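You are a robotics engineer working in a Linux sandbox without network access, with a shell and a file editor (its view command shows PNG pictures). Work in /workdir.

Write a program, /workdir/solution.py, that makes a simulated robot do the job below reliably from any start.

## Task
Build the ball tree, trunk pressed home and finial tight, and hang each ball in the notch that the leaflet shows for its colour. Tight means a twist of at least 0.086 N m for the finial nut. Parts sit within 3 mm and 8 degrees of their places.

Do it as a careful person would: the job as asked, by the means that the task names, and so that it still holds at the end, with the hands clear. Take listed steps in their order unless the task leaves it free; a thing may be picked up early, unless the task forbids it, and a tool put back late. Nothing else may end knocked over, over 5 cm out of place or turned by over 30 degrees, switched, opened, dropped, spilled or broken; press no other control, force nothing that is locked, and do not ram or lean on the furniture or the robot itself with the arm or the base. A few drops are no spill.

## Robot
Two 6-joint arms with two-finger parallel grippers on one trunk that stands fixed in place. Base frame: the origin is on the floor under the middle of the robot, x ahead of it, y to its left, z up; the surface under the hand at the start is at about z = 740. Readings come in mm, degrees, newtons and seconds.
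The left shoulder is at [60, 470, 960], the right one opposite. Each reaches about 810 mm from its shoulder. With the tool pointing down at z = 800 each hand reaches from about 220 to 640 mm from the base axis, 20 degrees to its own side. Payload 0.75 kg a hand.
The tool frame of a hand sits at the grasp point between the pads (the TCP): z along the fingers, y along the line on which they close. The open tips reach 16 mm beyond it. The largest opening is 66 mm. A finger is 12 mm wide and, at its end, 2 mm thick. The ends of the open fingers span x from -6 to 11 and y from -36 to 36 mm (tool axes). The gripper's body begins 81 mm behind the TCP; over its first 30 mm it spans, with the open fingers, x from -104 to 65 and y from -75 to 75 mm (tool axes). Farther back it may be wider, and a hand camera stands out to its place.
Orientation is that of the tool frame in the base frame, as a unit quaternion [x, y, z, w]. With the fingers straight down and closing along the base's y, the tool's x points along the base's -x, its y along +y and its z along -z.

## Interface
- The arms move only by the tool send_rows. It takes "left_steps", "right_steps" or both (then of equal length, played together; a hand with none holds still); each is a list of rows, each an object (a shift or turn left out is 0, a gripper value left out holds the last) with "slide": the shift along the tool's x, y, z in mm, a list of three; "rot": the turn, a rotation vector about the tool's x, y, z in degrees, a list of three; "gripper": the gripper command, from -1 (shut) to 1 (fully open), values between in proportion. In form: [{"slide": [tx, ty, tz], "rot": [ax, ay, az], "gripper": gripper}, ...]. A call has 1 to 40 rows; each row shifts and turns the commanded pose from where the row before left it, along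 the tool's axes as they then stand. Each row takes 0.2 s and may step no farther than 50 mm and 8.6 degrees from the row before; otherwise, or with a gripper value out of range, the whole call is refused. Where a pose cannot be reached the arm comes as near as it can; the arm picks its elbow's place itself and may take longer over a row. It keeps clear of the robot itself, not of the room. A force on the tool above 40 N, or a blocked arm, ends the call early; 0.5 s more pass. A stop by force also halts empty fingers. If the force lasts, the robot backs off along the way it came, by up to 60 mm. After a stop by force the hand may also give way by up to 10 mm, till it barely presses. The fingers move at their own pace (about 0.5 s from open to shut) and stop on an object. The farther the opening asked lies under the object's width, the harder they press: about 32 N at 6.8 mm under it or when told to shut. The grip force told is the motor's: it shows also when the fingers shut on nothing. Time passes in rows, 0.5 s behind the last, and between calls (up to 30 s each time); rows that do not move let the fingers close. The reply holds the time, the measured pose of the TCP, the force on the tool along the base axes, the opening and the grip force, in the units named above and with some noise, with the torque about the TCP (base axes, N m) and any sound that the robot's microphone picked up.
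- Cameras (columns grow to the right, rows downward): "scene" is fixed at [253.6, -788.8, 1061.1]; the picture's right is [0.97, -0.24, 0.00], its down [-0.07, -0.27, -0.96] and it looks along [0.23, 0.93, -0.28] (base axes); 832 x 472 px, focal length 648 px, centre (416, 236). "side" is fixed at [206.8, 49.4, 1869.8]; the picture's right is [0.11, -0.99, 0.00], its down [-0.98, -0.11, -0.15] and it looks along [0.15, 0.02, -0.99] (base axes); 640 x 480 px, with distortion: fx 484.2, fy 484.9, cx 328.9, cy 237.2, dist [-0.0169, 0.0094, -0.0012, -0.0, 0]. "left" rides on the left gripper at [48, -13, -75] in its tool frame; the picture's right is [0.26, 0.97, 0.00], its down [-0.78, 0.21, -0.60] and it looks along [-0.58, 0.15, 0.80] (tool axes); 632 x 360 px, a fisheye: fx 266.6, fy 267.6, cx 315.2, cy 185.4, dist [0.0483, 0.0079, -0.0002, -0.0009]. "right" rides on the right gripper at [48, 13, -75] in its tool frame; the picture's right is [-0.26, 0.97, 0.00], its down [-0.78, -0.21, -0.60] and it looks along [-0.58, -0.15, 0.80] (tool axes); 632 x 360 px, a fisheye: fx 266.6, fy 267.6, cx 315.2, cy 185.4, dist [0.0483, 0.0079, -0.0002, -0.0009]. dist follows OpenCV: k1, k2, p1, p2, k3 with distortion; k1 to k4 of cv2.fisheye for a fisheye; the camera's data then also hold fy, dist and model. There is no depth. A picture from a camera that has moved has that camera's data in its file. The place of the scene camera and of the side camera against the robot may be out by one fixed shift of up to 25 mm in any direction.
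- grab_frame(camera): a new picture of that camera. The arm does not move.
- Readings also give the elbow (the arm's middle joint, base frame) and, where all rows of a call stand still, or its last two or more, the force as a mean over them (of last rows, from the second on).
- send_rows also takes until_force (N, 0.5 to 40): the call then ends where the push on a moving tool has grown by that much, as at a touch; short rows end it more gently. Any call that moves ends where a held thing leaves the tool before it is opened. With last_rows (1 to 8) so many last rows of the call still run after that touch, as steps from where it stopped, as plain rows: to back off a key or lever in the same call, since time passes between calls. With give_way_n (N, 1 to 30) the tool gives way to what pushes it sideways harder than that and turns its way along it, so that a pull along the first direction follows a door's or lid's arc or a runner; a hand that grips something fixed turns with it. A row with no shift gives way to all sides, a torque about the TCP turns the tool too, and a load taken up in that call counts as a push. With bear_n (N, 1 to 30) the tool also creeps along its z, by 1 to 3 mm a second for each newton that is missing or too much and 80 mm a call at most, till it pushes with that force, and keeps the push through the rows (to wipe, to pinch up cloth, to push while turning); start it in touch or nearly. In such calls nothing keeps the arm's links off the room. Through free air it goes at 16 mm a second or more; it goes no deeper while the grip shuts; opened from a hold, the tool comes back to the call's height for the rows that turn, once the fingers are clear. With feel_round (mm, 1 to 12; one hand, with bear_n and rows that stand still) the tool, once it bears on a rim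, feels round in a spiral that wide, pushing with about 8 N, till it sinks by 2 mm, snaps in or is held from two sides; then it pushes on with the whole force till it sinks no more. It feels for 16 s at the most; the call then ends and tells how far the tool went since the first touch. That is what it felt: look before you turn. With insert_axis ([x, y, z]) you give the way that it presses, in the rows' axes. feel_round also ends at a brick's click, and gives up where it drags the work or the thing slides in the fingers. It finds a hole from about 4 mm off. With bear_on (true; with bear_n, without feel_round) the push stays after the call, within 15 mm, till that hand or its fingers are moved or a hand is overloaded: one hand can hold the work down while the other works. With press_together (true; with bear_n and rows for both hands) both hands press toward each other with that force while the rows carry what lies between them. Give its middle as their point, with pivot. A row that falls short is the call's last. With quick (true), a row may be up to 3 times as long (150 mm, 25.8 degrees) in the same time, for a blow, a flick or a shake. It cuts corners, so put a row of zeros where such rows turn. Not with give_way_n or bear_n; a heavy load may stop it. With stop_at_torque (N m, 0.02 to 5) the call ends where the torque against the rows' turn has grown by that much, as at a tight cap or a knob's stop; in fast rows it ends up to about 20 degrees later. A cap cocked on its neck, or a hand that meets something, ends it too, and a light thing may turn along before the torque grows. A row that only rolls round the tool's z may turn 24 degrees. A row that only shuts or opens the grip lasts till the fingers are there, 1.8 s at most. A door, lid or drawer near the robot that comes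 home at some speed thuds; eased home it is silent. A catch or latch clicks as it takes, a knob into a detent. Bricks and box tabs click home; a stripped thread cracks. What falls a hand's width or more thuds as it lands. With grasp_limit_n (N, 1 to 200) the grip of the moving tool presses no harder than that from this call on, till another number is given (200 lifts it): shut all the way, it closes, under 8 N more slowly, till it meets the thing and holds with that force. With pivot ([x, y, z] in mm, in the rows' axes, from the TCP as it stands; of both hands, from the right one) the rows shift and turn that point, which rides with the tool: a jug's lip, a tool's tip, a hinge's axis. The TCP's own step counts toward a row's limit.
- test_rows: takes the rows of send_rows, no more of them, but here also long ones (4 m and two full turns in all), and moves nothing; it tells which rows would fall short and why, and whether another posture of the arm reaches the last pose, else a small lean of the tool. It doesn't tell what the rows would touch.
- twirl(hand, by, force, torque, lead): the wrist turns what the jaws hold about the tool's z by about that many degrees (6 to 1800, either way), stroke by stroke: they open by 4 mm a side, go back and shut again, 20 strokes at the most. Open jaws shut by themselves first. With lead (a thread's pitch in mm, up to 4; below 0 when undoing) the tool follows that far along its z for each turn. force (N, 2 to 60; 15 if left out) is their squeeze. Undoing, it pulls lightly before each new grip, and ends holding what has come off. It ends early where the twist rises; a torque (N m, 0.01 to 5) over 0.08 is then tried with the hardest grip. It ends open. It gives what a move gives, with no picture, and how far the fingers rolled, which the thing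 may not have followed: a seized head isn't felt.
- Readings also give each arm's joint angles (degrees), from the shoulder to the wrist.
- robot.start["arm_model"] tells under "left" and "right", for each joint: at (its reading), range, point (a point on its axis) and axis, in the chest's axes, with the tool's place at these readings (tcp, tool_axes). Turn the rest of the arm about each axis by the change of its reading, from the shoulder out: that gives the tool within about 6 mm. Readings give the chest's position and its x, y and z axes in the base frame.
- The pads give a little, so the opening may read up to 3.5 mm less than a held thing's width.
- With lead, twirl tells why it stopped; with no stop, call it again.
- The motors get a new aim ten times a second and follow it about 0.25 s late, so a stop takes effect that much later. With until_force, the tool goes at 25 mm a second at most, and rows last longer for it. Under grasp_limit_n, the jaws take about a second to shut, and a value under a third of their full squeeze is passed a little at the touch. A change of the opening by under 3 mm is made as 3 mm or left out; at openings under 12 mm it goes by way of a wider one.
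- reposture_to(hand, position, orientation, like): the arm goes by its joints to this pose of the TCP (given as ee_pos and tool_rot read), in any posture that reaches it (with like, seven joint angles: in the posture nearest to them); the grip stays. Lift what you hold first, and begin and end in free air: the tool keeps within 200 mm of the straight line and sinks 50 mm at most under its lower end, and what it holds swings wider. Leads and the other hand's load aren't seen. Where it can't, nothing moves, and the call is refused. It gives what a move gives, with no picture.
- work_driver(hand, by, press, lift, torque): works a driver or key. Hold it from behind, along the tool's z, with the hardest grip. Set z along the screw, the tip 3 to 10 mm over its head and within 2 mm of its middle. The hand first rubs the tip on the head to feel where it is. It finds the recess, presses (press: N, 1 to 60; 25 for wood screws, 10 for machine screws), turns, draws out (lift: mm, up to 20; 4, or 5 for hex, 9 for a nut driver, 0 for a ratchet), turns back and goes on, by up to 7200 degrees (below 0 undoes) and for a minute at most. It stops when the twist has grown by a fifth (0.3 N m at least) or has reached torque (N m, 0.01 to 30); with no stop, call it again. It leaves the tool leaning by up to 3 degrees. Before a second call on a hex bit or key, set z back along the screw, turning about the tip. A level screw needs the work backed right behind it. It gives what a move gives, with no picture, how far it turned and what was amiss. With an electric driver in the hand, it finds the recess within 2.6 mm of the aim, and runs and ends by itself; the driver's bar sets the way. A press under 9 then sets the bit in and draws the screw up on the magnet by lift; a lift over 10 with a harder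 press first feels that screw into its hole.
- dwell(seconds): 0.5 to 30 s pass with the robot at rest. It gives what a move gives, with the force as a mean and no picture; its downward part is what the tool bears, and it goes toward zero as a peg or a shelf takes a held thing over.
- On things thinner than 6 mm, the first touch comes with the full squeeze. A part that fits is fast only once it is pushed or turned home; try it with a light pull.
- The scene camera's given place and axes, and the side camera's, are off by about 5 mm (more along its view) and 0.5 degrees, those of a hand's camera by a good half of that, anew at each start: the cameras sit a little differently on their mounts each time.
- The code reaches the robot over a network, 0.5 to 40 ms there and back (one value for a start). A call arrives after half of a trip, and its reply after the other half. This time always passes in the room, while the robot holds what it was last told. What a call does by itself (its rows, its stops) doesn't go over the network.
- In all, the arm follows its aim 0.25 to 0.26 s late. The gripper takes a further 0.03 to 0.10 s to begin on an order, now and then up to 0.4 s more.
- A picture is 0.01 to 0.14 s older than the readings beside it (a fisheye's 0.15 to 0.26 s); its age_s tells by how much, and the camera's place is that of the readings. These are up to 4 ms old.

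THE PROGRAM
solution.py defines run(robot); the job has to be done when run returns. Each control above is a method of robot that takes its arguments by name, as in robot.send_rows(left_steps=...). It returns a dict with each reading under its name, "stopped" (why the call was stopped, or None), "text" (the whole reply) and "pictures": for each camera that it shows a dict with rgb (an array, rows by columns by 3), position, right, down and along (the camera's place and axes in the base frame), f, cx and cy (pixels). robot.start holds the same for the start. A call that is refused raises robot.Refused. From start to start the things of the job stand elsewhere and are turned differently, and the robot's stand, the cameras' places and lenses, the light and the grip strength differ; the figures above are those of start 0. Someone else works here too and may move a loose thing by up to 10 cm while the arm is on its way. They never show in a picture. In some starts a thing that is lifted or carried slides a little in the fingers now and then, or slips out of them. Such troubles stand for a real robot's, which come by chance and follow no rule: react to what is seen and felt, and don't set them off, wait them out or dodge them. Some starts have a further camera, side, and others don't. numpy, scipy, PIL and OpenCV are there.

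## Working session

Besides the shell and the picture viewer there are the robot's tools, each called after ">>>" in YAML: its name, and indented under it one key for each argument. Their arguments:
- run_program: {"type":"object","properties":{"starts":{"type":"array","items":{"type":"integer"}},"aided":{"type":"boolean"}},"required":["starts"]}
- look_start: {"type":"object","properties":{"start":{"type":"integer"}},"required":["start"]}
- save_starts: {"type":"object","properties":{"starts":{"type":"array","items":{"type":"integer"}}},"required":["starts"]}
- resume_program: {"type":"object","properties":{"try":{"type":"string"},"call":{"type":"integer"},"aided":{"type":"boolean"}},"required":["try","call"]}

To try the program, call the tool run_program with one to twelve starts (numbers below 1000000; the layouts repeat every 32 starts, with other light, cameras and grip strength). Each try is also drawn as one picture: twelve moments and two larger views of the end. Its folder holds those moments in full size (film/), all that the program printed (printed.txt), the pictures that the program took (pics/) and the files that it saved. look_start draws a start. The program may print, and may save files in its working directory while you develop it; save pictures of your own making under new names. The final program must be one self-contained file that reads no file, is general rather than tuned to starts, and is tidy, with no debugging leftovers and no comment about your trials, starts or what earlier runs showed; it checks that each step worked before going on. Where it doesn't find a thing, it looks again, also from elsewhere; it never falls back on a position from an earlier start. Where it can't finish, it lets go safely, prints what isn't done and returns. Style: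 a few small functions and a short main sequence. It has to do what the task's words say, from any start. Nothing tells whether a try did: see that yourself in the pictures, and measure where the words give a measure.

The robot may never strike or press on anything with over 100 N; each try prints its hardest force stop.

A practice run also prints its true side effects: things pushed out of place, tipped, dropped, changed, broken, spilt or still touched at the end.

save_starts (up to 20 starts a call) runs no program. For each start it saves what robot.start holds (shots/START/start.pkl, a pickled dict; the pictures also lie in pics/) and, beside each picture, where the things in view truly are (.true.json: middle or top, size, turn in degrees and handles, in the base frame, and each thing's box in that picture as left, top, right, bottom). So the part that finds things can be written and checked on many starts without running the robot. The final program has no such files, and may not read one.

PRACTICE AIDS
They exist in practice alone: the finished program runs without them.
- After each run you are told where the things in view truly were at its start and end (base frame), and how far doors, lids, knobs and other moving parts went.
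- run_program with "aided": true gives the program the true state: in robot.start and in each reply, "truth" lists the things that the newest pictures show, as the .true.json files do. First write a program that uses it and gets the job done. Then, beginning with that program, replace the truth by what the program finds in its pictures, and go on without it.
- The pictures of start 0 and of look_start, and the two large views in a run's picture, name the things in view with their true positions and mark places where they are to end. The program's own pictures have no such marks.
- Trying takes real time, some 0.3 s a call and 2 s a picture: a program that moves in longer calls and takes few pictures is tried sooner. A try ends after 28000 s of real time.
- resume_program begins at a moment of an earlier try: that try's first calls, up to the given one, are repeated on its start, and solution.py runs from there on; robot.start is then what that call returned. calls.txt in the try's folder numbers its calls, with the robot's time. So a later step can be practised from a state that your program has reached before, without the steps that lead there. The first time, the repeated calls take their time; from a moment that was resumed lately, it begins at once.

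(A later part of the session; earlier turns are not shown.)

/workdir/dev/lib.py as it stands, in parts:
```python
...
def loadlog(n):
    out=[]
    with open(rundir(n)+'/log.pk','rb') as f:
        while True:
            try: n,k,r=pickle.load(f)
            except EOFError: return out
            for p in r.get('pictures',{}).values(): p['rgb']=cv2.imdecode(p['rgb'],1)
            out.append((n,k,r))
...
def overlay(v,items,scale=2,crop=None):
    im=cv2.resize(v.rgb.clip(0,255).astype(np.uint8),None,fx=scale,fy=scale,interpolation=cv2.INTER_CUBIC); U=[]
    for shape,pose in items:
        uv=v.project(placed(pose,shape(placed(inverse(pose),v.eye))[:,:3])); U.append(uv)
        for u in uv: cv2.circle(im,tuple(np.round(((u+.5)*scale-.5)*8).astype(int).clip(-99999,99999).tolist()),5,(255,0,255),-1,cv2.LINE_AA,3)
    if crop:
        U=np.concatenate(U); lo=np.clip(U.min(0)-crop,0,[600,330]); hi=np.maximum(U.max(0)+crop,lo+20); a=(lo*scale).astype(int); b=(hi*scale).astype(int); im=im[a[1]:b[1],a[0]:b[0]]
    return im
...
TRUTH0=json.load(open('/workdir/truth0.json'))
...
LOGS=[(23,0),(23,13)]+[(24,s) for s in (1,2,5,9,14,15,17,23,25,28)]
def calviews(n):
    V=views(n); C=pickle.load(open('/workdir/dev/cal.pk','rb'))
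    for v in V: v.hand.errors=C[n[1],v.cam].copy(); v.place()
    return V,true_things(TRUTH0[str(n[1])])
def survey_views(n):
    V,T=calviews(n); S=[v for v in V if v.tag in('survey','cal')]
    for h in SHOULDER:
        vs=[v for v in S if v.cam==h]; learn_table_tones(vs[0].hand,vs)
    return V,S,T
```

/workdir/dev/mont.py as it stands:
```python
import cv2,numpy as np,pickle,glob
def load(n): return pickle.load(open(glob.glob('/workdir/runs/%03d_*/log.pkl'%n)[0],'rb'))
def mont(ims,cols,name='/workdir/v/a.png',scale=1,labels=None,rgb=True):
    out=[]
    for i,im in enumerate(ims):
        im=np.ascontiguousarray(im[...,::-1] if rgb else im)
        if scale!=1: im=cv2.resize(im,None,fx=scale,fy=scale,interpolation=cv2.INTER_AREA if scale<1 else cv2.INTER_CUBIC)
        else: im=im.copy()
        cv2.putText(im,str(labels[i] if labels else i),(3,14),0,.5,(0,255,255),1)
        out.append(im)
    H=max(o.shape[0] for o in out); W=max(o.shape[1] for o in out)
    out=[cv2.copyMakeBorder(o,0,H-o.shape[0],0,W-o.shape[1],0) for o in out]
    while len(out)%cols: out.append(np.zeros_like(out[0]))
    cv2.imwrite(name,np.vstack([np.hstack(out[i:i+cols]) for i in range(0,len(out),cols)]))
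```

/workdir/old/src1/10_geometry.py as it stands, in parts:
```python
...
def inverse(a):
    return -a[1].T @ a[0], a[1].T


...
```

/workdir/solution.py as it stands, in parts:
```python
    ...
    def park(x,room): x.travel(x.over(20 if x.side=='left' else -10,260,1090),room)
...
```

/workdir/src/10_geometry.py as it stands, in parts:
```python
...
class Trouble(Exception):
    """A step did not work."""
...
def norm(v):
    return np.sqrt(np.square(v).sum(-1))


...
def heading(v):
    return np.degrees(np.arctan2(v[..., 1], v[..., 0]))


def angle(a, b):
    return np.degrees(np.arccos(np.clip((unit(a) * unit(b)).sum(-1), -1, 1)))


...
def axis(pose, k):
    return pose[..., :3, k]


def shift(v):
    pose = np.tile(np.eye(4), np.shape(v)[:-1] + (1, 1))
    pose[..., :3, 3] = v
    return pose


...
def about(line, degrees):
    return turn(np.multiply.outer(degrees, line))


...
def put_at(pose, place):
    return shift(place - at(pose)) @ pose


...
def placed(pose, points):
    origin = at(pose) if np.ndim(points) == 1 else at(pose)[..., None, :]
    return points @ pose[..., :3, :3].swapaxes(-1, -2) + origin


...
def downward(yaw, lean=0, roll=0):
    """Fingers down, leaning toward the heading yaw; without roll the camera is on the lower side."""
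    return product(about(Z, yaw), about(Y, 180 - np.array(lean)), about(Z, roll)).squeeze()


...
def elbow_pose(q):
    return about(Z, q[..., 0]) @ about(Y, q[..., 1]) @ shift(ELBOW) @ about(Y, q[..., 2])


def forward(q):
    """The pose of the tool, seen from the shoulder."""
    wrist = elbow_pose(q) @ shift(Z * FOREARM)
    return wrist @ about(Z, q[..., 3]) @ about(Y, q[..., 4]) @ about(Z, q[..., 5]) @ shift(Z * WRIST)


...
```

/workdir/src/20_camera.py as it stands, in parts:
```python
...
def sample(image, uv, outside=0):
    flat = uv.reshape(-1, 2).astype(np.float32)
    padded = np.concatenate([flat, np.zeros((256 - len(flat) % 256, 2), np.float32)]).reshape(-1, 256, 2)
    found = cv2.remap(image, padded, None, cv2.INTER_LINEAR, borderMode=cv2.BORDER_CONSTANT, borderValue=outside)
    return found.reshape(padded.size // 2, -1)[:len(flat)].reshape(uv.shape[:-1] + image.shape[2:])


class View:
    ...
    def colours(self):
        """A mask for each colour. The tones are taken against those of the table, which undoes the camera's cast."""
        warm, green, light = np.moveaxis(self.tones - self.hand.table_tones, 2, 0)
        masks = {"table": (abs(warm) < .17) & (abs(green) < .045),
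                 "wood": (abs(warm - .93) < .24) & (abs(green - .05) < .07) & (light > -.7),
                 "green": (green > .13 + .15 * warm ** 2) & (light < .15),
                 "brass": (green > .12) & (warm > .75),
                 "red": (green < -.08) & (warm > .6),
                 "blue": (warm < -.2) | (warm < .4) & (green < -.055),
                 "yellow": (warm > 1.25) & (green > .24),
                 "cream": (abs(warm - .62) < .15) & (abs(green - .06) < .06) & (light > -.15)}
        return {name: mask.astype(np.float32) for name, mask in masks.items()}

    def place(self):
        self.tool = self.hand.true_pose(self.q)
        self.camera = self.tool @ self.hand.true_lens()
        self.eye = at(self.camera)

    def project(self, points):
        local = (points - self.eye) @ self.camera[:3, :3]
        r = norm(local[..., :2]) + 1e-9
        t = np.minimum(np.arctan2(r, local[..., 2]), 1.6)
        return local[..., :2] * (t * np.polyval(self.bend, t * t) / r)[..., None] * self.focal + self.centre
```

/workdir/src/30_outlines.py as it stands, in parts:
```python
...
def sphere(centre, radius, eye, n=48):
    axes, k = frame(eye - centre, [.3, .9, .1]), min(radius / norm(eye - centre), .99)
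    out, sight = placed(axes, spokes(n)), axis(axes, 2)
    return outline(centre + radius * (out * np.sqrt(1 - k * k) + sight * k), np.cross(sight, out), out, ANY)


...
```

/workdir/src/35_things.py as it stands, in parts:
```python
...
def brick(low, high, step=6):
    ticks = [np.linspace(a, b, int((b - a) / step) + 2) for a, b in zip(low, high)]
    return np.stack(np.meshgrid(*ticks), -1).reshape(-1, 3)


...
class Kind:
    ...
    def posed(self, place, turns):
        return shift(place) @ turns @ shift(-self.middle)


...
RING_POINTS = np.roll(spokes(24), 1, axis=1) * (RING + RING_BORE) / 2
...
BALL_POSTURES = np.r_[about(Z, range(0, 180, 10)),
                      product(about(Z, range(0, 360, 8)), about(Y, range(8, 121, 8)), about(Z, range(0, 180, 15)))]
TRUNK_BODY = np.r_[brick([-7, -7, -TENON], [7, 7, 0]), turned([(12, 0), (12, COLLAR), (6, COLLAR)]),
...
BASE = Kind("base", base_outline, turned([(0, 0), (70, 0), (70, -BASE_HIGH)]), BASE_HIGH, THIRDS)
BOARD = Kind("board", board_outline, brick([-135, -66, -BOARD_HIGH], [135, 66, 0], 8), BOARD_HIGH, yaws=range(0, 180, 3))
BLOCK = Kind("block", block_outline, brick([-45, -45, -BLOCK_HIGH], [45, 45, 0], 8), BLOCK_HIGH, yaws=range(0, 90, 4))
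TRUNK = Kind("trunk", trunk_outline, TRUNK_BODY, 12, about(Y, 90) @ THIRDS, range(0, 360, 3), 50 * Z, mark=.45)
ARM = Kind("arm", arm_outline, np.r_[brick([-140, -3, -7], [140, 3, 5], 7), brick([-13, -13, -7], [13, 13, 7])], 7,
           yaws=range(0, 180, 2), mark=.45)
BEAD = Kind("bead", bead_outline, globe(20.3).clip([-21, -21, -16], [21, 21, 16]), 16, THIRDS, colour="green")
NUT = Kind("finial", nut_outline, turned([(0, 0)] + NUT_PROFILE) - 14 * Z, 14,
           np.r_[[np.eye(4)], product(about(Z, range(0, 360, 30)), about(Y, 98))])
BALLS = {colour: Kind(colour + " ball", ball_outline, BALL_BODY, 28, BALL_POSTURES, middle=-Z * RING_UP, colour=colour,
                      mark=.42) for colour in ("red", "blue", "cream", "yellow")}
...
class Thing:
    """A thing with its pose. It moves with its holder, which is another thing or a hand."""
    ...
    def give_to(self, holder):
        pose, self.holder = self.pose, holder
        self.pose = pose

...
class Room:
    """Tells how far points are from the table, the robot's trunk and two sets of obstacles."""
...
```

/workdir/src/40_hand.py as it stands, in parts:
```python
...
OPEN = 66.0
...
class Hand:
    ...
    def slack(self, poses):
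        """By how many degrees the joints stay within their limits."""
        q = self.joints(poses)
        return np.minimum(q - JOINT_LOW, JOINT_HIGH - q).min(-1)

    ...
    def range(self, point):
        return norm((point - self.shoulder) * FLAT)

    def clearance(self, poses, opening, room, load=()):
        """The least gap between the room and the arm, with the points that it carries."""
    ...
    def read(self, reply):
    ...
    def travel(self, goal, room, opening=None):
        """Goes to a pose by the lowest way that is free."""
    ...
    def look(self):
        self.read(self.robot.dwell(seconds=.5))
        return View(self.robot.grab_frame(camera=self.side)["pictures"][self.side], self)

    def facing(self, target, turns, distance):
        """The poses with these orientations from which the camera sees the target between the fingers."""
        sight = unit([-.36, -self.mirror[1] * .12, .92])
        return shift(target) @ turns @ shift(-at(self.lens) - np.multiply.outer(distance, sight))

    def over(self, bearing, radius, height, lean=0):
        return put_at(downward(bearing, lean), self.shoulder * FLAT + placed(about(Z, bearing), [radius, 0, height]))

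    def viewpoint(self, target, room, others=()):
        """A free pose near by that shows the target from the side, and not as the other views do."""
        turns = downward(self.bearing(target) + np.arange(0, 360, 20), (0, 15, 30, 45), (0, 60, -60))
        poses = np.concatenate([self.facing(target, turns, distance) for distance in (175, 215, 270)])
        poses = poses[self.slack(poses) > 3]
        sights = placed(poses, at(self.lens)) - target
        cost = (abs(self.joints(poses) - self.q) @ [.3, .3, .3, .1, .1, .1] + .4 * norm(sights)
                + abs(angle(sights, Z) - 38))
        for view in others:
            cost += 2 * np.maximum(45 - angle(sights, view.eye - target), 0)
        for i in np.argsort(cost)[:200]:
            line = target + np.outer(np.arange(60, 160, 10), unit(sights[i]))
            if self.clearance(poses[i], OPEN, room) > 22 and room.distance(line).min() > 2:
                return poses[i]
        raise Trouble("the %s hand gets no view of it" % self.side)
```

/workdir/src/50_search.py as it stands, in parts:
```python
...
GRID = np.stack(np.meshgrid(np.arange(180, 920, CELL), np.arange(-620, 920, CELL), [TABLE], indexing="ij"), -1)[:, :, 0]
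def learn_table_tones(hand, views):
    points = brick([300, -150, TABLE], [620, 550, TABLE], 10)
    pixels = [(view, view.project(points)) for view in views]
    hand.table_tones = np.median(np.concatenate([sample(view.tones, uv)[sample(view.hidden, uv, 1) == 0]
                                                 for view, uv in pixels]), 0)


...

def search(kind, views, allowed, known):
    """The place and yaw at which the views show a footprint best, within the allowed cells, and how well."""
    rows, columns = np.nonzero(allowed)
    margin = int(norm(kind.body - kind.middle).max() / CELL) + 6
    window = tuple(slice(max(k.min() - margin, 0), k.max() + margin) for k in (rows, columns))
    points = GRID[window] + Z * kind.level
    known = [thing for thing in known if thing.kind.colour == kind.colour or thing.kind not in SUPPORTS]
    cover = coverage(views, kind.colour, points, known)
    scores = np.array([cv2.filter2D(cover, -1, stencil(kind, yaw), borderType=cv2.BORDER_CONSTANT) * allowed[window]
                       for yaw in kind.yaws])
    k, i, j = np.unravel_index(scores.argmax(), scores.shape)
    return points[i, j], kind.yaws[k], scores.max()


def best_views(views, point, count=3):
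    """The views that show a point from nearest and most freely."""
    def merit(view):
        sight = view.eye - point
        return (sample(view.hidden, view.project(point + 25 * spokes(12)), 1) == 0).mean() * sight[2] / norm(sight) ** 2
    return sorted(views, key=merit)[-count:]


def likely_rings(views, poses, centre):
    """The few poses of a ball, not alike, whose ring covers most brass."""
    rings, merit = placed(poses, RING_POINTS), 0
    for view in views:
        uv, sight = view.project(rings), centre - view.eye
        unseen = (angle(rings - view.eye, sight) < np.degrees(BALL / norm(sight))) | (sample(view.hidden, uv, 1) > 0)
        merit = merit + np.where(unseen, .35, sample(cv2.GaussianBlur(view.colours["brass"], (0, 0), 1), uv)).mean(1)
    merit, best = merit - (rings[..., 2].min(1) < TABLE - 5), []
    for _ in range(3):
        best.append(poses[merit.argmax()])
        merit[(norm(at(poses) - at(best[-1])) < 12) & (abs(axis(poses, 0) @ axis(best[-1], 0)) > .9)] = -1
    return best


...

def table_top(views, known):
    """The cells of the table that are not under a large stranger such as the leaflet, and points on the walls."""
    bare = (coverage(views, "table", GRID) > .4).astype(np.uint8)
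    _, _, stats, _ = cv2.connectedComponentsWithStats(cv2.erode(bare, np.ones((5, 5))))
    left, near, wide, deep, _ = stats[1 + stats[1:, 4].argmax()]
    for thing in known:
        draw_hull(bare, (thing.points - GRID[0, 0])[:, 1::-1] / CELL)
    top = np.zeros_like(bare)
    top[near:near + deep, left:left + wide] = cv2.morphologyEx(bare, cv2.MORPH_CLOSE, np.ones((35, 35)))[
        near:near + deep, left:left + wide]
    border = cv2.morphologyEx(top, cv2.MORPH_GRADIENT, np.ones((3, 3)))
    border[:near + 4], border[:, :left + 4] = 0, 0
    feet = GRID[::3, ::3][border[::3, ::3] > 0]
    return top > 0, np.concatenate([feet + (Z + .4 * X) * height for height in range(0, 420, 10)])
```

View /workdir/v/a.png

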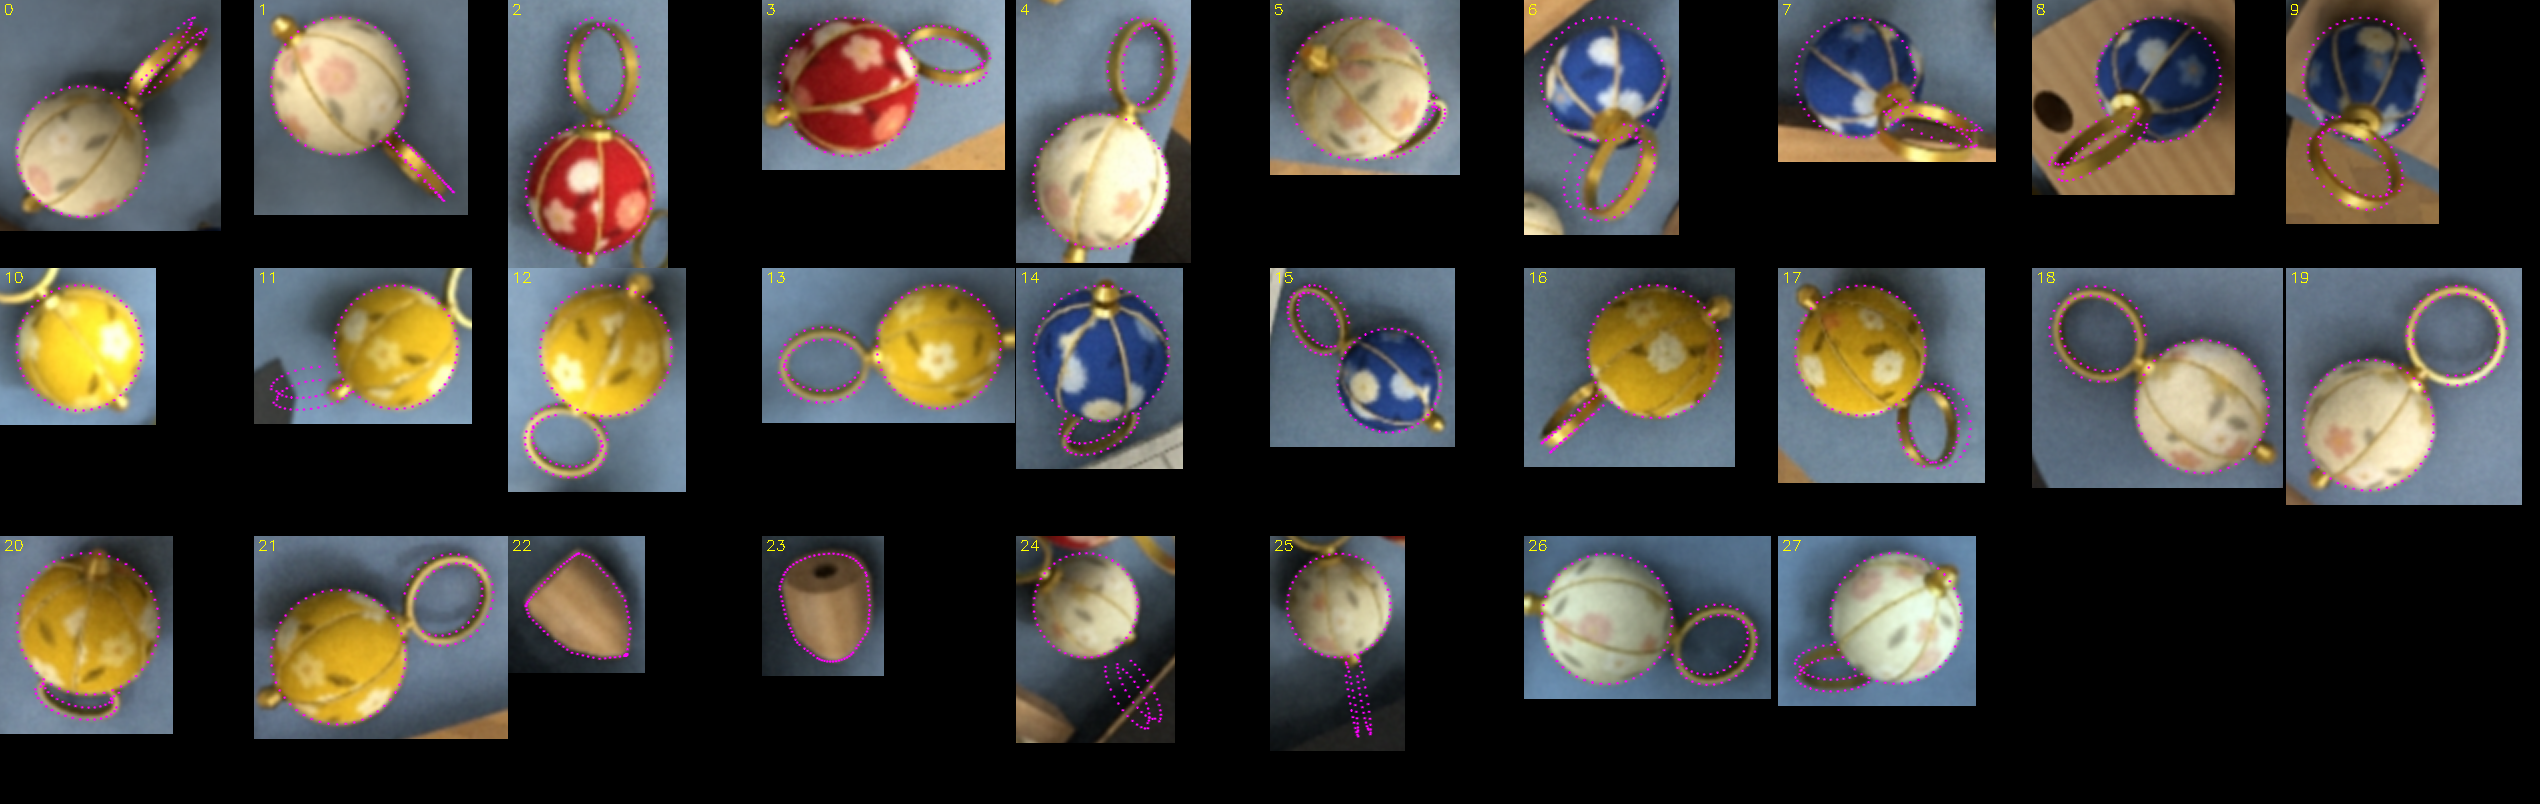

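```bash
cd /workdir; cat > /tmp/a.py <<'E'
import sys; sys.path.insert(0,'/workdir/dev')
from lib import *
ball=lambda eye: sphere(0*Z,BALL,eye)
O={}
for n in LOGS[int(sys.argv[1])::2]:
    V,S,T=survey_views(n); L=loadlog(n)
    # direction of the last joint motion before each picture
    prev={h:None for h in SHOULDER}; dirs=[]; hist={h:[] for h in SHOULDER}
    obs=[]
    for iv,v in enumerate(V):
        pv=[u for u in V[:iv] if u.cam==v.cam]; d=np.sign(v.q-pv[-1].q)*(abs(v.q-pv[-1].q)>1) if pv else 0*v.q
        for it,t in enumerate(T):
            if t.kind in(TRUNK,NUT) or 'ball' in t.kind.name and (angle(axis(t.pose,2),Z)>1 or t.kind.colour=='blue'): continue
            c=t.middle; uv=v.project(c)
            if norm(v.eye-c)>430 or angle(v.eye-c,Z)>55 or sample(v.hidden,uv[None],1)[0]>0 or norm((uv-v.centre))>270: continue
            sh,pose=(ball,shift(c)) if 'ball' in t.kind.name else (t.kind.shape,t.pose)
            f=Fit([v],sh,pose,[4,4,1,.5,.5,1],(8,5,3,2,2))
            if f.score>.75 and f.seen>.8: obs.append((iv,it,pose,[e[f.good>.5][::3] for e in f.edges],d))
    for v in V: v.rgb=v.channels=v.hidden=v.pic=v.last=v.truth=None; v.__dict__.pop('tones',0); v.__dict__.pop('colours',0); v.hand.robot=v.hand.reply=None
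    O[n[1]]=V,obs; print(n,len(obs))
pickle.dump(O,open('/tmp/obs%s.pk'%sys.argv[1],'wb'))
E
export OMP_NUM_THREADS=1; (python3 /tmp/a.py 0 > /tmp/o0 & python3 /tmp/a.py 1 > /tmp/o1; wait); cat /tmp/o0 /tmp/o1 | tr '\n' ' '
cat > /tmp/b.py <<'E'
import sys; sys.path.insert(0,'/workdir/dev')
from lib import *
import lib
for c in (View,Hand): c.__module__='lib'
O=pickle.load(open('/tmp/obs%s.pk'%sys.argv[1],'rb'))
def grav(q):
    e=elbow_pose(q); w=placed(e,Z*300); t=forward(q); c=placed(t,-Z*110); out=[]
    A=about(Z,q[0]); ay=axis(A,1); f=lambda p,o,a,m: np.cross(p-o,-Z*m)@a/1000
    q5a=axis(e@about(Z,q[3]),1)
    return np.array([0,f(c,0*Z,ay,1)+f(w,0*Z,ay,.7)+f(at(e),0*Z,ay,1.2),f(c,at(e),ay,1)+f(w,at(e),ay,.7),f(c,w,axis(e,2),1)*4,f(c,w,q5a,1)*4,f(placed(t,[-40,0,0]),at(t),axis(t,2),1)*8])
for s,(V,obs) in list(O.items())[:4]:
  for h in SHOULDER:
    ob=[o for o in obs if V[o[0]].cam==h]; ids=sorted({o[1] for o in ob}); hand=V[ob[0][0]].hand; e0=hand.errors.copy(); G={o[0]:grav(V[o[0]].q) for o in ob}; line='%d %s %d'%(s,h[0],len(ob))
    for name,on in (('fixed',None),('plain',[]),('grav',[0]),('dir',[1]),('scale',[2]),('sin',[3,4]),('all',[0,1,2,3,4])):
        sig=np.r_[np.array([1,1,1,2,2,2,4,4,4,1,1,1,.3,.3,.3])*(on is not None),np.concatenate([np.ones(6)*(k in (on or [])) for k in range(5)]),np.tile([1.,1,.5,.7],len(ids))]; act=np.nonzero(sig)[0]
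        def res(y):
            x=np.zeros(len(sig)); x[act]=y*sig[act]; out=[]; done=set()
            for iv,it,pose,(P,nn,u),d in ob:
                v=V[iv]
                if iv not in done:
                    hand.errors=e0+x[:15]; r=np.radians(v.q); hand.errors[:6]+=x[15:21]*G[iv]+x[21:27]*d*.3+x[27:33]*r*.5+.5*x[33:39]*np.sin(r)+.5*x[39:45]*np.cos(r); v.place(); done.add(iv)
                k=45+4*ids.index(it); R=pose.copy(); a=np.radians(x[k+3]); R[:3,:3]=pose[:3,:3]@np.array([[1,-a,0],[a,1,0],[0,0,1]]); R[:3,3]+=x[k:k+3]
                out.append(((v.project(placed(R,P))-u)*nn).sum(1)*4/np.sqrt(len(P)))
            res.e=np.array([norm(o)/4 for o in out]); res.x=x
            return np.concatenate(out+[y])
        y=least_squares(res,np.zeros(len(act)),max_nfev=4).x; res(y); hand.errors=e0
        line+=' | %s %.2f/%.1f'%(name,np.sqrt(np.mean(res.e**2)),res.e.max())
        if name in('grav','dir'): line+=' '+str(res.x[15+6*on[0]:21+6*on[0]])
    print(line,flush=True)
E
sed -i 's/^import lib$//; s/^for c in (View,Hand).*//' /tmp/b.py; time (python3 /tmp/b.py 0 > /tmp/o0 & python3 /tmp/b.py 1 > /tmp/o1; wait); cat /tmp/o0 /tmp/o1
```

```text
(23, 0) 47 (24, 1) 62 (24, 5) 82 (24, 14) 76 (24, 17) 76 (24, 25) 88 (23, 13) 81 (24, 2) 65 (24, 9) 69 (24, 15) 76 (24, 23) 77 (24, 28) 101 0 l 28 | fixed 0.67/1.9 | plain 0.34/0.5 | grav 0.34/0.5 [-0.   0.   0.3 -0.2  0.3 -0.1] | dir 0.33/0.5 [ 0.  -0.1 -0.2  0.1 -0.1  0.1] | scale 0.33/0.5 | sin 0.32/0.5 | all 0.31/0.5
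0 r 19 | fixed 0.44/0.8 | plain 0.36/0.5 | grav 0.35/0.5 [-0.  -0.1  0.  -0.1 -0.1 -0.1] | dir 0.35/0.5 [-0.   0.  -0.   0.1 -0.  -0.1] | scale 0.34/0.5 | sin 0.32/0.4 | all 0.32/0.4
1 l 36 | fixed 0.72/1.6 | plain 0.37/0.6 | grav 0.35/0.5 [ 0.  -0.2 -0.3  0.5 -0.1 -0.5] | dir 0.35/0.5 [-0.2  0.   0.  -0.2 -0.  -0.3] | scale 0.33/0.5 | sin 0.33/0.5 | all 0.31/0.5
1 r 26 | fixed 0.63/1.5 | plain 0.45/0.7 | grav 0.45/0.7 [ 0.  -0.1 -0.2  0.3  0.3 -0.4] | dir 0.44/0.7 [ 0.  -0.1 -0.2  0.1 -0.1 -0.1] | scale 0.44/0.7 | sin 0.42/0.6 | all 0.41/0.6
5 l 54 | fixed 0.57/1.0 | plain 0.40/0.6 | grav 0.39/0.6 [ 0.  -0.2  0.  -0.1 -0.2 -0.2] | dir 0.40/0.5 [-0.  -0.1 -0.   0.  -0.1 -0.1] | scale 0.38/0.5 | sin 0.37/0.5 | all 0.36/0.5
5 r 28 | fixed 0.44/0.8 | plain 0.31/0.4 | grav 0.31/0.4 [-0.   0.  -0.1  0.1  0.5  0.4] | dir 0.31/0.5 [-0.   0.1  0.   0.  -0.  -0.1] | scale 0.30/0.4 | sin 0.30/0.4 | all 0.29/0.4
14 l 58 | fixed 0.51/0.9 | plain 0.35/0.5 | grav 0.35/0.5 [-0.  -0.  -0.4 -0.  -0.1 -0.4] | dir 0.35/0.5 [-0.   0.1  0.   0.  -0.  -0. ] | scale 0.34/0.5 | sin 0.32/0.5 | all 0.31/0.5
14 r 18 | fixed 0.36/0.5 | plain 0.33/0.5 | grav 0.33/0.5 [ 0.  -0.  -0.1 -0.1  0.2 -0.1] | dir 0.32/0.5 [ 0.   0.1  0.2  0.1  0.1 -0. ] | scale 0.33/0.5 | sin 0.32/0.5 | all 0.32/0.5
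13 l 52 | fixed 0.86/1.9 | plain 0.36/0.5 | grav 0.36/0.5 [-0.   0.  -0.3  0.2  0.1  0.3] | dir 0.35/0.5 [-0.  0.  0. -0. -0.  0.] | scale 0.34/0.5 | sin 0.34/0.5 | all 0.33/0.5
13 r 29 | fixed 0.50/1.0 | plain 0.39/0.6 | grav 0.38/0.6 [0.  0.1 0.2 0.6 0.1 0.5] | dir 0.38/0.5 [ 0.   0.1  0.1  0.1 -0.   0.2] | scale 0.36/0.6 | sin 0.36/0.6 | all 0.35/0.5
2 l 26 | fixed 0.48/0.8 | plain 0.40/0.5 | grav 0.40/0.5 [0.  0.  0.2 0.  0.1 0.2] | dir 0.39/0.5 [-0.  -0.  -0.1  0.  -0.1 -0.4] | scale 0.40/0.5 | sin 0.39/0.5 | all 0.38/0.5
2 r 39 | fixed 0.62/1.1 | plain 0.41/0.6 | grav 0.40/0.6 [ 0.  -0.1  0.6  0.2 -0.2 -0.2] | dir 0.40/0.7 [-0.  -0.1 -0.1  0.1 -0.1 -0.1] | scale 0.39/0.6 | sin 0.39/0.6 | all 0.38/0.6
9 l 31 | fixed 0.64/1.3 | plain 0.31/0.5 | grav 0.30/0.5 [-0.  -0.1 -0.2  0.   0.2  0. ] | dir 0.30/0.4 [ 0.   0.1 -0.   0.  -0.1 -0. ] | scale 0.30/0.4 | sin 0.29/0.4 | all 0.29/0.4
9 r 38 | fixed 0.61/1.2 | plain 0.40/0.6 | grav 0.40/0.5 [-0.  -0.3 -0.1 -0.2  0.   0. ] | dir 0.40/0.6 [ 0.  -0.  -0.   0.  -0.1 -0.2] | scale 0.37/0.5 | sin 0.36/0.5 | all 0.36/0.5
15 l 53 | fixed 0.47/0.9 | plain 0.37/0.6 | grav 0.36/0.6 [-0.  -0.1  0.2 -0.3 -0.4  0.9] | dir 0.36/0.6 [-0.  -0.  -0.   0.1 -0.  -0.1] | scale 0.32/0.5 | sin 0.32/0.5 | all 0.31/0.5
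15 r 23 | fixed 0.41/0.8 | plain 0.33/0.6 | grav 0.31/0.6 [ 0.  -0.2  0.3  0.7 -0.2  0. ] | dir 0.32/0.6 [-0.  -0.1 -0.  -0.1 -0.  -0.2] | scale 0.31/0.5 | sin 0.30/0.5 | all 0.29/0.5
real	0m41.679s
user	1m19.503s
sys	0m0.247s
```

```bash
cd /workdir; cat > src/45_calibrate.py <<'E'


# ---------------------------------------------------------------- the errors of the readings

ERROR_SPREAD = np.r_[1, 1, 1, 3, 3, 3, [3] * 3, [3] * 3, [.3] * 3]


def fingertip_sighting(view):
    view = copy.copy(view)
    view.hidden = 0 * view.hidden
    return view, None, Fit([view], fingertips_outline, view.tool, [3, 3, 3, .3, .3, .3], (16, 12, 8, 5, 3, 2, 2))


def calibrate(sightings):
    """Adjusts the hands' errors and the things' places until all sightings (view, thing, fit) agree.

    Returns the typical miss in pixels.
    """
    views = list(dict.fromkeys(view for view, _, _ in sightings))
    hands = list(dict.fromkeys(view.hand for view in views))
    guesses = {thing: thing.pose for _, thing, _ in sightings if thing}
    sightings = sightings + [fingertip_sighting(next(v for v in views if v.hand is hand)) for hand in hands]
    edges = [[part[fit.good > .5][::2] for part in fit.edges] for _, _, fit in sightings]

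    def misses(values):
        errors, moves = np.split(values, [15 * len(hands)])
        for hand, part in zip(hands, errors.reshape(-1, 15)):
            hand.errors = part * ERROR_SPREAD
        for thing, (x, y, z, yaw) in zip(guesses, moves.reshape(-1, 4)):
            thing.pose = shift([30 * x, 30 * y, z * (.2 if thing.kind.colour == "wood" else 4)]) @ put_at(
                about(Z, 10 * yaw) @ guesses[thing], at(guesses[thing]))
        for view in views + [view for view, thing, _ in sightings if not thing]:
            view.place()
        return [((view.project(placed(thing.pose if thing else view.tool, points)) - found) * normal).sum(1)
                / np.sqrt(len(points) + 1) for (view, thing, _), (points, normal, found) in zip(sightings, edges)]

    start = np.concatenate([hand.errors / ERROR_SPREAD for hand in hands] + [np.zeros(4 * len(guesses))])
    solved = least_squares(lambda v: np.r_[5 * np.concatenate(misses(v)), v], start, loss="soft_l1", max_nfev=12).x
    return np.median([norm(miss) for miss in misses(solved)])
E
python3 - <<'E'
s=open('src/50_search.py').read()
a=s.index('def likely_rings('); b=s.index('def table_top(')
s=s[:a]+'''def brass_on_ring(views, poses):
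    """From 0 to 1: how well the rings of balls at these poses cover the brass in the views."""
    rings, merit = placed(poses, RING_POINTS), 0
    for view in views:
        uv, sight = view.project(rings), placed(poses, -Z * RING_UP)[..., None, :] - view.eye
        unseen = (angle(rings - view.eye, sight) < np.degrees(BALL / norm(sight))) | (sample(view.hidden, uv, 1) > 0)
        merit += np.where(unseen, .3, sample(cv2.GaussianBlur(view.colours["brass"], (0, 0), .8), uv)).mean(-1)
    return merit / len(views) - (rings[..., 2].min(-1) < TABLE - 5)


def locate_ball(views, starts):
    merit, fits = brass_on_ring(views, starts), []
    for _ in range(3):
        start = starts[merit.argmax()]
        merit[(norm(at(starts) - at(start)) < 12) & (abs(axis(starts, 0) @ axis(start, 0)) > .9)] = -1
        fits.append(Fit(views, ball_outline, start, [4, 4, 4, 8, 8, 8], (5, 4, 3, 2, 2)))
        fits[-1].score = min(fits[-1].score + .15, brass_on_ring(views, fits[-1].pose))
    return max(fits, key=lambda fit: fit.score)


def locate(kind, views, place, yaw=0):
    """The best fit of a loose thing whose middle is near the place, in whichever posture."""
    spread, reaches = [7, 7, 2, .5, .5, 20 if len(kind.postures) > 1 else 4], (12, 8, 6, 4, 2, 2)
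    if kind.colour != "wood":
        place = at(Fit(views, lambda eye: sphere(0 * Z, BALL, eye), shift(place), [6, 6, 5, 1, 1, 1], reaches[1:]).pose)
        spread, reaches = [1.5, 1.5, 1.5, 1, 1, 20], (5, 4, 3, 2, 2)
    starts = kind.posed(place, about(Z, yaw) @ kind.postures)
    if kind.shape is ball_outline:
        return locate_ball(views, starts)
    return max((Fit(views, kind.shape, start, spread, reaches) for start in starts), key=lambda fit: fit.score)


'''+s[b:]
s=s.replace("return top > 0, np.concatenate(","return cv2.erode(top, np.ones((3, 25))) > 0, np.concatenate(")
s=s.replace('''def search(kind, views, allowed, known):''','''def around(place, radius):
    return norm((GRID - place) * FLAT) < radius


def search(kind, views, allowed, known=()):''')
open('src/50_search.py','w').write(s)
s=open('src/35_things.py').read()
s=s.replace("about(Y, range(8, 121, 8))","about(Y, [10, 20, 82, 90, 98, 104, 110])")
open('src/35_things.py','w').write(s)
E
cat > src/55_scene.py <<'E'


# ---------------------------------------------------------------- what is known of the table

# Views from above all things: x and y of the point looked at; turn from the bearing, lean and roll of the tool.
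SURVEY = {"left": [(300, 620, -20, -10, 0), (560, 620, -10, 10, 0), (640, 400, 0, 20, 0), (430, 430, 60, 0, 30),
                   (280, 330, 0, -15, 0), (460, 250, -70, 25, 0), (460, 200, 0, 20, -70), (640, 150, 0, 25, 0),
                   (460, 150, -60, 0, -30), (440, 100, 50, 25, 0), (440, 100, 0, 20, 70), (300, 80, 0, -5, 0),
                   (420, -60, 0, 15, 0)],
          "right": [(280, -300, 0, -15, 0), (560, -300, 0, 10, 0), (420, -200, 60, 0, 30), (400, -150, 70, 25, 0),
                    (400, -100, 0, 20, 70), (600, -80, 0, 25, 0), (400, -80, -60, 0, -30), (400, -50, -50, 25, 0),
                    (400, -50, 0, 20, -70), (280, -60, 0, -5, 0), (440, 100, 0, 20, 0)]}
UNSEEN = Room([brick([200, -700, 955], [800, 900, 955], 15), brick([200, 750, 955], [800, 750, 1400], 15)])
PARTS = [ARM, ARM, BEAD, BEAD] + 2 * list(BALLS.values()) + [NUT]


def survey_views(hand):
    views = []
    for x, y, swing, lean, roll in SURVEY[hand.side]:
        target = np.array([x, y, TABLE])
        poses = hand.facing(target, downward(hand.bearing(target) + swing, lean, roll), np.arange(300, 500, 15.0))
        poses = poses[(hand.slack(poses) > 2) & (hand.clearance(poses, OPEN, UNSEEN) > 20)]
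        if len(poses):
            hand.travel(poses[0], UNSEEN)
            views.append(hand.look())
    learn_table_tones(hand, views)
    hand.park(UNSEEN)
    return views


class Scene:
    """The hands and the things, found in views from above. Those views also calibrate the hands."""

    def __init__(self, hands, views):
        self.hands, self.things, self.lost = hands, [], set()
        self.top = around([450, 100, 0], 450)
        self.base, self.board = self.add(BASE, views), self.add(BOARD, views)
        calibrate([sighting for view in views for thing in self.things for sighting in self.glimpse(view, thing)])
        for view in views:
            view.place()
        self.top, self.walls = table_top(views, self.things)
        self.block = self.add(BLOCK, views)
        self.trunk = Thing(TRUNK, self.block.pose)
        self.trunk.give_to(self.block)
        self.things.append(self.trunk)
        self.top, self.walls = table_top(views, self.things)
        for kind in PARTS:
            self.add(kind, views)
        fits = [(view, thing, Fit([view], thing.kind.shape, thing.pose, [3, 3, 1, .5, .5, 2], (6, 4, 2, 2)))
                for view in views for thing in self.things if thing is not self.trunk and shows(view, thing) > .7]
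        self.miss = calibrate([sighting for sighting in fits if sighting[2].score > .72])

    def add(self, kind, views):
        place, yaw, likeness = search(kind, views, self.top, self.things)
        if likeness < .25:
            raise Trouble("no %s is to be seen" % kind.name)
        self.things.append(Thing(kind, locate(kind, best_views(views, place), place, yaw).pose))
        return self.things[-1]

    @staticmethod
    def glimpse(view, thing):
        """A sighting of a thing in a view whose place is only roughly known, or none."""
        if shows(view, thing) < .6:
            return []
        place, yaw, _ = search(thing.kind, [view], around(thing.middle, 70))
        fit = locate(thing.kind, [view], place, yaw)
        fit = Fit([view], thing.kind.shape, fit.pose, [9, 9, 9, 3, 3, 3])
        period = 90 if thing.kind is BASE else 180
        laps = np.round(heading(axis(inverse(thing.pose) @ fit.pose, 0)) / period)
        fit = Fit([view], thing.kind.shape, fit.pose @ about(Z, -laps * period), [3, 3, 3, 1, 1, 1], (3, 2))
        return [(view, thing, fit)] if fit.score > .7 and fit.seen > .6 else []
E
python3 - <<'E'
s=open('/workdir/src/50_search.py').read()
s=s.replace('''def best_views(views, point, count=3):
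    """The views that show a point from nearest and most freely."""''','''def shows(view, thing):
    """The share of a thing that is in a view, if that is from near enough."""
    sight = view.eye - thing.middle
    return (sample(view.hidden, view.project(thing.points), 1) == 0).mean() * (norm(sight) < 520) * (angle(sight, Z) < 55)


def best_views(views, point, count=3):
    """The views that show a point from nearest and most freely."""''')
open('/workdir/src/50_search.py','w').write(s)
s=open('/workdir/src/40_hand.py').read()
a=s.index('    def over('); b=s.index('    def viewpoint(')
s=s[:a]+'''    def park(self, room):
        bearing = 15 if self.side == "left" else -10
        place = self.shoulder * FLAT + placed(about(Z, bearing), [260, 0, 1090])
        self.travel(put_at(downward(bearing), place), room)

'''+s[b:]
open('/workdir/src/40_hand.py','w').write(s)
E
cat > /tmp/a.py <<'E'
import sys; sys.path.insert(0,'/workdir/dev')
from lib import *
ims=[]
for n in LOGS[int(sys.argv[1])::2]:
    V,S,T=survey_views(n); t0=time.time(); H=[S[0].hand,S[-1].hand]
    for h in H: h.errors=np.zeros(15)
    for v in V: v.place()
    sc=Scene(H,S); K=sc.things
    for v in V: v.place()
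    d=np.array([t.middle-min([u for u in T if u.kind is t.kind],key=lambda u:norm(u.middle-t.middle)).middle for t in K if 'ball' not in t.kind.name])
    print(n[1],'miss %.2f'%sc.miss,d.mean(0),abs(d-d.mean(0)).max(0),'%.0fs'%(time.time()-t0))
    C=[v for v in V if v.tag not in('survey','cal')]; out=''; i=0
    while i<len(C):
        m=2 if 'ball' in C[i].tag or C[i].tag=='finial' else 1; vs=C[i:i+m]; i+=m; v=vs[0]
        t=min([t for t in K if t.kind.name==v.tag],key=lambda t:norm(v.project(t.middle)-[315,120]))
        if t.kind is TRUNK: f=Fit(vs,trunk_outline,t.pose,[4,4,1,1,1,1])
        else: f=locate(t.kind,vs,t.middle,heading(axis(t.pose,0)) if t.kind is ARM else 0)
        tr=min([t2 for t2 in TRUTH0[str(n[1])] if v.tag in t2['name']],key=lambda a:norm(np.array(a['centre'])-t.middle))
        dy=(heading(axis(f.pose,2 if t.kind is NUT else 0))-tr['yaw']+45)%90-45; dt=angle(axis(f.pose,2),Z)-tr['tilt']
        bad=abs(dt)>3 or abs(dy)>4 and tr['tilt']<5 or f.score<t.kind.mark+.05
        out+=' %s%d'%(v.tag[:2],f.score*100)+('(t%d%+d y%d)'%(tr['tilt'],dt,dy) if bad else '')
        if bad and t.kind is not ARM and t.kind is not TRUNK: ims+=[overlay(v,[(t.kind.shape,f.pose)],2,8) for v in vs]
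    print('  ',out)
pickle.dump(ims,open('/tmp/ims%s.pk'%sys.argv[1],'wb'))
E
export OMP_NUM_THREADS=1; (python3 /tmp/a.py 0 > /tmp/o0 2>&1 & python3 /tmp/a.py 1 > /tmp/o1 2>&1; wait); cat /tmp/o0 /tmp/o1; cd dev; python3 -c "
from mont import *
mont(pickle.load(open('/tmp/ims0.pk','rb'))+pickle.load(open('/tmp/ims1.pk','rb')),8)"
```

```text
0 miss 0.34 [ 6.   4.  -5.5] [1.3 1.3 3.8] 25s
    cr85(t101+4 y1) bl57 fi100 ye59 ar92 ar87 be78(t0+0 y7) tr64 be93 re62 re56 ye65 cr58 bl65
1 miss 0.40 [-6.5  5.2 -0.3] [4.9 2.5 2. ] 21s
    bl52(t0+9 y-7) cr66 fi100 cr70 be98 ar91 be91 ar95 tr47(t0+0 y1) ye33(t110-1 y-7) re60(t0+0 y4) re53 bl66 ye34(t84+5 y2)
Traceback (most recent call last):
  File "/tmp/a.py", line 8, in <module>
    sc=Scene(H,S); K=sc.things
  File "/workdir/src/55_scene.py", line 42, in __init__
    self.block = self.add(BLOCK, views)
                 ~~~~~~~~^^^^^^^^^^^^^^
  File "/workdir/src/55_scene.py", line 56, in add
    raise Trouble("no %s is to be seen" % kind.name)
lib.Trouble: no block is to be seen
13 miss 0.33 [-2.7  1.5 -1.7] [3.9 1.4 2.3] 23s
    ye66 ye72 cr59 ar94 ar89 fi98 tr59 be91 be91 bl63 re63 re46(t110+0 y1) bl59 cr25(t110+0 y-6)
2 miss 0.40 [-0.6  0.3  3.6] [3.5 1.6 2.2] 22s
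    re54 fi46(t98+0 y0) ye70 bl37(t110-2 y8) bl56 ye49 ar86 ar84 tr53 be93 be78 re60 cr63 cr58
9 miss 0.36 [ 3.3 -0.3  2.9] [3.3 1.8 4.9] 22s
    ye73 ar95 ar93 be91 tr50 be95 fi100 ye63 cr41(t2+88 y2) re59 re59(t92+13 y0) bl69 bl62 cr63
15 miss 0.34 [ 1.3 -1.3 -1. ] [3.9 1.6 1.1] 24s
    bl67 cr63 re61 ye67 ye71 fi98 re65 ar93 ar95 tr64 be95 be94 bl65 cr66
23 miss 0.42 [ 4.5  2.4 -6.7] [3.2 2.6 4.1] 22s
    ye58 re68 ar88 ar93 be92 tr43(t0+1 y0) be94 fi88 re65 bl73 cr42(t110+0 y-3) ye69 cr70 bl67
28 miss 0.37 [-1.1  2.5 -2.3] [43.   1.7  1.8] 24s
    re64 cr68 cr63 re70 ye69 ye54 ar95 ar93 be96 tr14(t0+0 y0) be94 fi99 bl65 bl73Traceback (most recent call last):
  File "<string>", line 3, in <module>
    mont(pickle.load(open('/tmp/ims0.pk','rb'))+pickle.load(open('/tmp/ims1.pk','rb')),8)
                     ~~~~^^^^^^^^^^^^^^^^^^^^^
FileNotFoundError: [Errno 2] No such file or directory: '/tmp/ims0.pk'
```

```bash
cd /workdir; python3 - <<'E'
import re
def sub(f,a,b):
    s=open(f).read(); assert a in s,(f,a); open(f,'w').write(s.replace(a,b))
sub('src/20_camera.py','"brass": (green > .12) & (warm > .75),','"brass": np.clip((green - .035) / .1, 0, 1) * (warm > .55),')
sub('src/50_search.py','''        fits[-1].score = min(fits[-1].score + .15, brass_on_ring(views, fits[-1].pose))
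''','''        edges = Fit(views, ring_outline, fits[-1].pose, [.1] * 6, (2,)).good.sum() / 58 / len(views)
        fits[-1].score = (edges + brass_on_ring(views, fits[-1].pose)) / 2
''')
sub('src/55_scene.py','''        self.top = around([450, 100, 0], 450)
''','''        self.top = (GRID[..., 0] < 740) & (abs(GRID[..., 1] - 180) < 560)
''')
sub('src/55_scene.py','''        self.top, self.walls = table_top(views, self.things)
        self.block =''','''        self.block =''')
sub('src/45_calibrate.py','''            thing.pose = shift([30 * x, 30 * y, z * (.2 if thing.kind.colour == "wood" else 4)]) @ put_at(
                about(Z, 10 * yaw) @ guesses[thing], at(guesses[thing]))
''','''            level = thing.kind.level + z * (8 if thing.kind.shape is ball_outline else .2)
            middle = placed(guesses[thing], thing.kind.middle) * FLAT + [30 * x, 30 * y, TABLE + level]
            thing.pose = thing.kind.posed(middle, about(Z, 10 * yaw) @ put_at(guesses[thing], 0 * Z))
''')
E
cat > dev/edit.py <<'E'
def sub(f,a,b):
    f='/workdir/src/'+f if '/' not in f else f
    s=open(f).read(); assert s.count(a)==1,(f,s.count(a),a); open(f,'w').write(s.replace(a,b))
E
export OMP_NUM_THREADS=1; (python3 /tmp/a.py 0 > /tmp/o0 2>&1 & python3 /tmp/a.py 1 > /tmp/o1 2>&1; wait); cat /tmp/o0 /tmp/o1; cd dev; python3 -c "
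from mont import *
mont(pickle.load(open('/tmp/ims0.pk','rb'))+pickle.load(open('/tmp/ims1.pk','rb')),8)"
```

```text
0 miss 0.37 [4.8 4.4 0. ] [0.8 0.9 0.9] 23s
    cr64 bl76 fi100 ye71 ar92 ar87 be78 tr65 be93 re60 re64 ye74 cr67 bl67
1 miss 0.38 [-6.5  4.7  0.1] [4.8 2.8 0.4] 21s
    bl39(t0+14 y-1) cr65 fi100 cr80 be98 ar91 be91 ar94 tr49(t0+0 y1) ye77 re63(t0+0 y4) re49 bl61 ye83
5 miss 0.38 [-0.2 -0.1  0.1] [2.6 1.5 0.5] 24s
    ye45(t0+0 y-2) bl62 re56 re65 fi98 ar93 be66 be94 tr53 ar93 bl77 cr67 cr65 ye72
14 miss 0.36 [3.1 0.9 0.1] [2.4 1.6 0.3] 26s
    ye52 cr65 re70 re69 ar89 ar88 fi99 tr60 be96 be93 cr84 bl60 bl64 ye76
17 miss 0.43 [ 7.  -0.7  0.2] [3.3 1.3 1. ] 24s
    re50 bl62(t0+1 y4) fi51(t98+0 y-30) bl52(t0+3 y-2) ye59 ar89 ar95 be87 tr47(t0+0 y0) be96 ye64 re59 cr55(t103+3 y-10) cr58
25 miss 0.35 [ 9.2 -4.3  0.1] [4.8 2.3 0.3] 29s
    bl62 bl61 cr71 be94 be95 ar93 fi100 ar92 tr60 ye69 re62 ye62 re68 cr75
13 miss 0.35 [-2.2  1.4  0. ] [3.4 1.5 0.4] 23s
    ye53 ye59 cr64 ar94 ar89 fi98 tr59 be92 be91 bl67 re57 re61 bl73 cr41(t110+0 y-5)
2 miss 0.43 [-0.1  0.6  0.1] [3.3 1.  0.5] 22s
    re57 fi46(t98+0 y0) ye61 bl30(t110-1 y8) bl50(t0+3 y2) ye38(t0+0 y0) ar84 ar84 tr54 be93 be78 re56 cr58 cr54
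9 miss 0.37 [ 4.3 -0.7  0.1] [4.  2.1 0.6] 23s
    ye65 ar94 ar93 be91 tr51 be94 fi98 ye64 cr67 re62 re51(t92-8 y0) bl61 bl63 cr63
15 miss 0.35 [ 1.  -1.3  0.1] [3.7 1.6 0.3] 23s
    bl56 cr73 re63 ye64 ye74 fi98 re73 ar93 ar95 tr65 be96 be95 bl67 cr71
23 miss 0.34 [3.8 2.6 0.1] [2.8 2.  0.5] 24s
    ye53 re69 ar91 ar93 be91 tr51 be96 fi96 re72 bl57(t98-5 y-2) cr58 ye77 cr66 bl82
28 miss 0.38 [11.   2.4  0.1] [0.7 1.5 0.5] 27s
    re46(t0+0 y-1) cr65 cr67 re63 ye59 ye62 ar95 ar93 be96 tr58 be93 fi100 bl70 bl72
```

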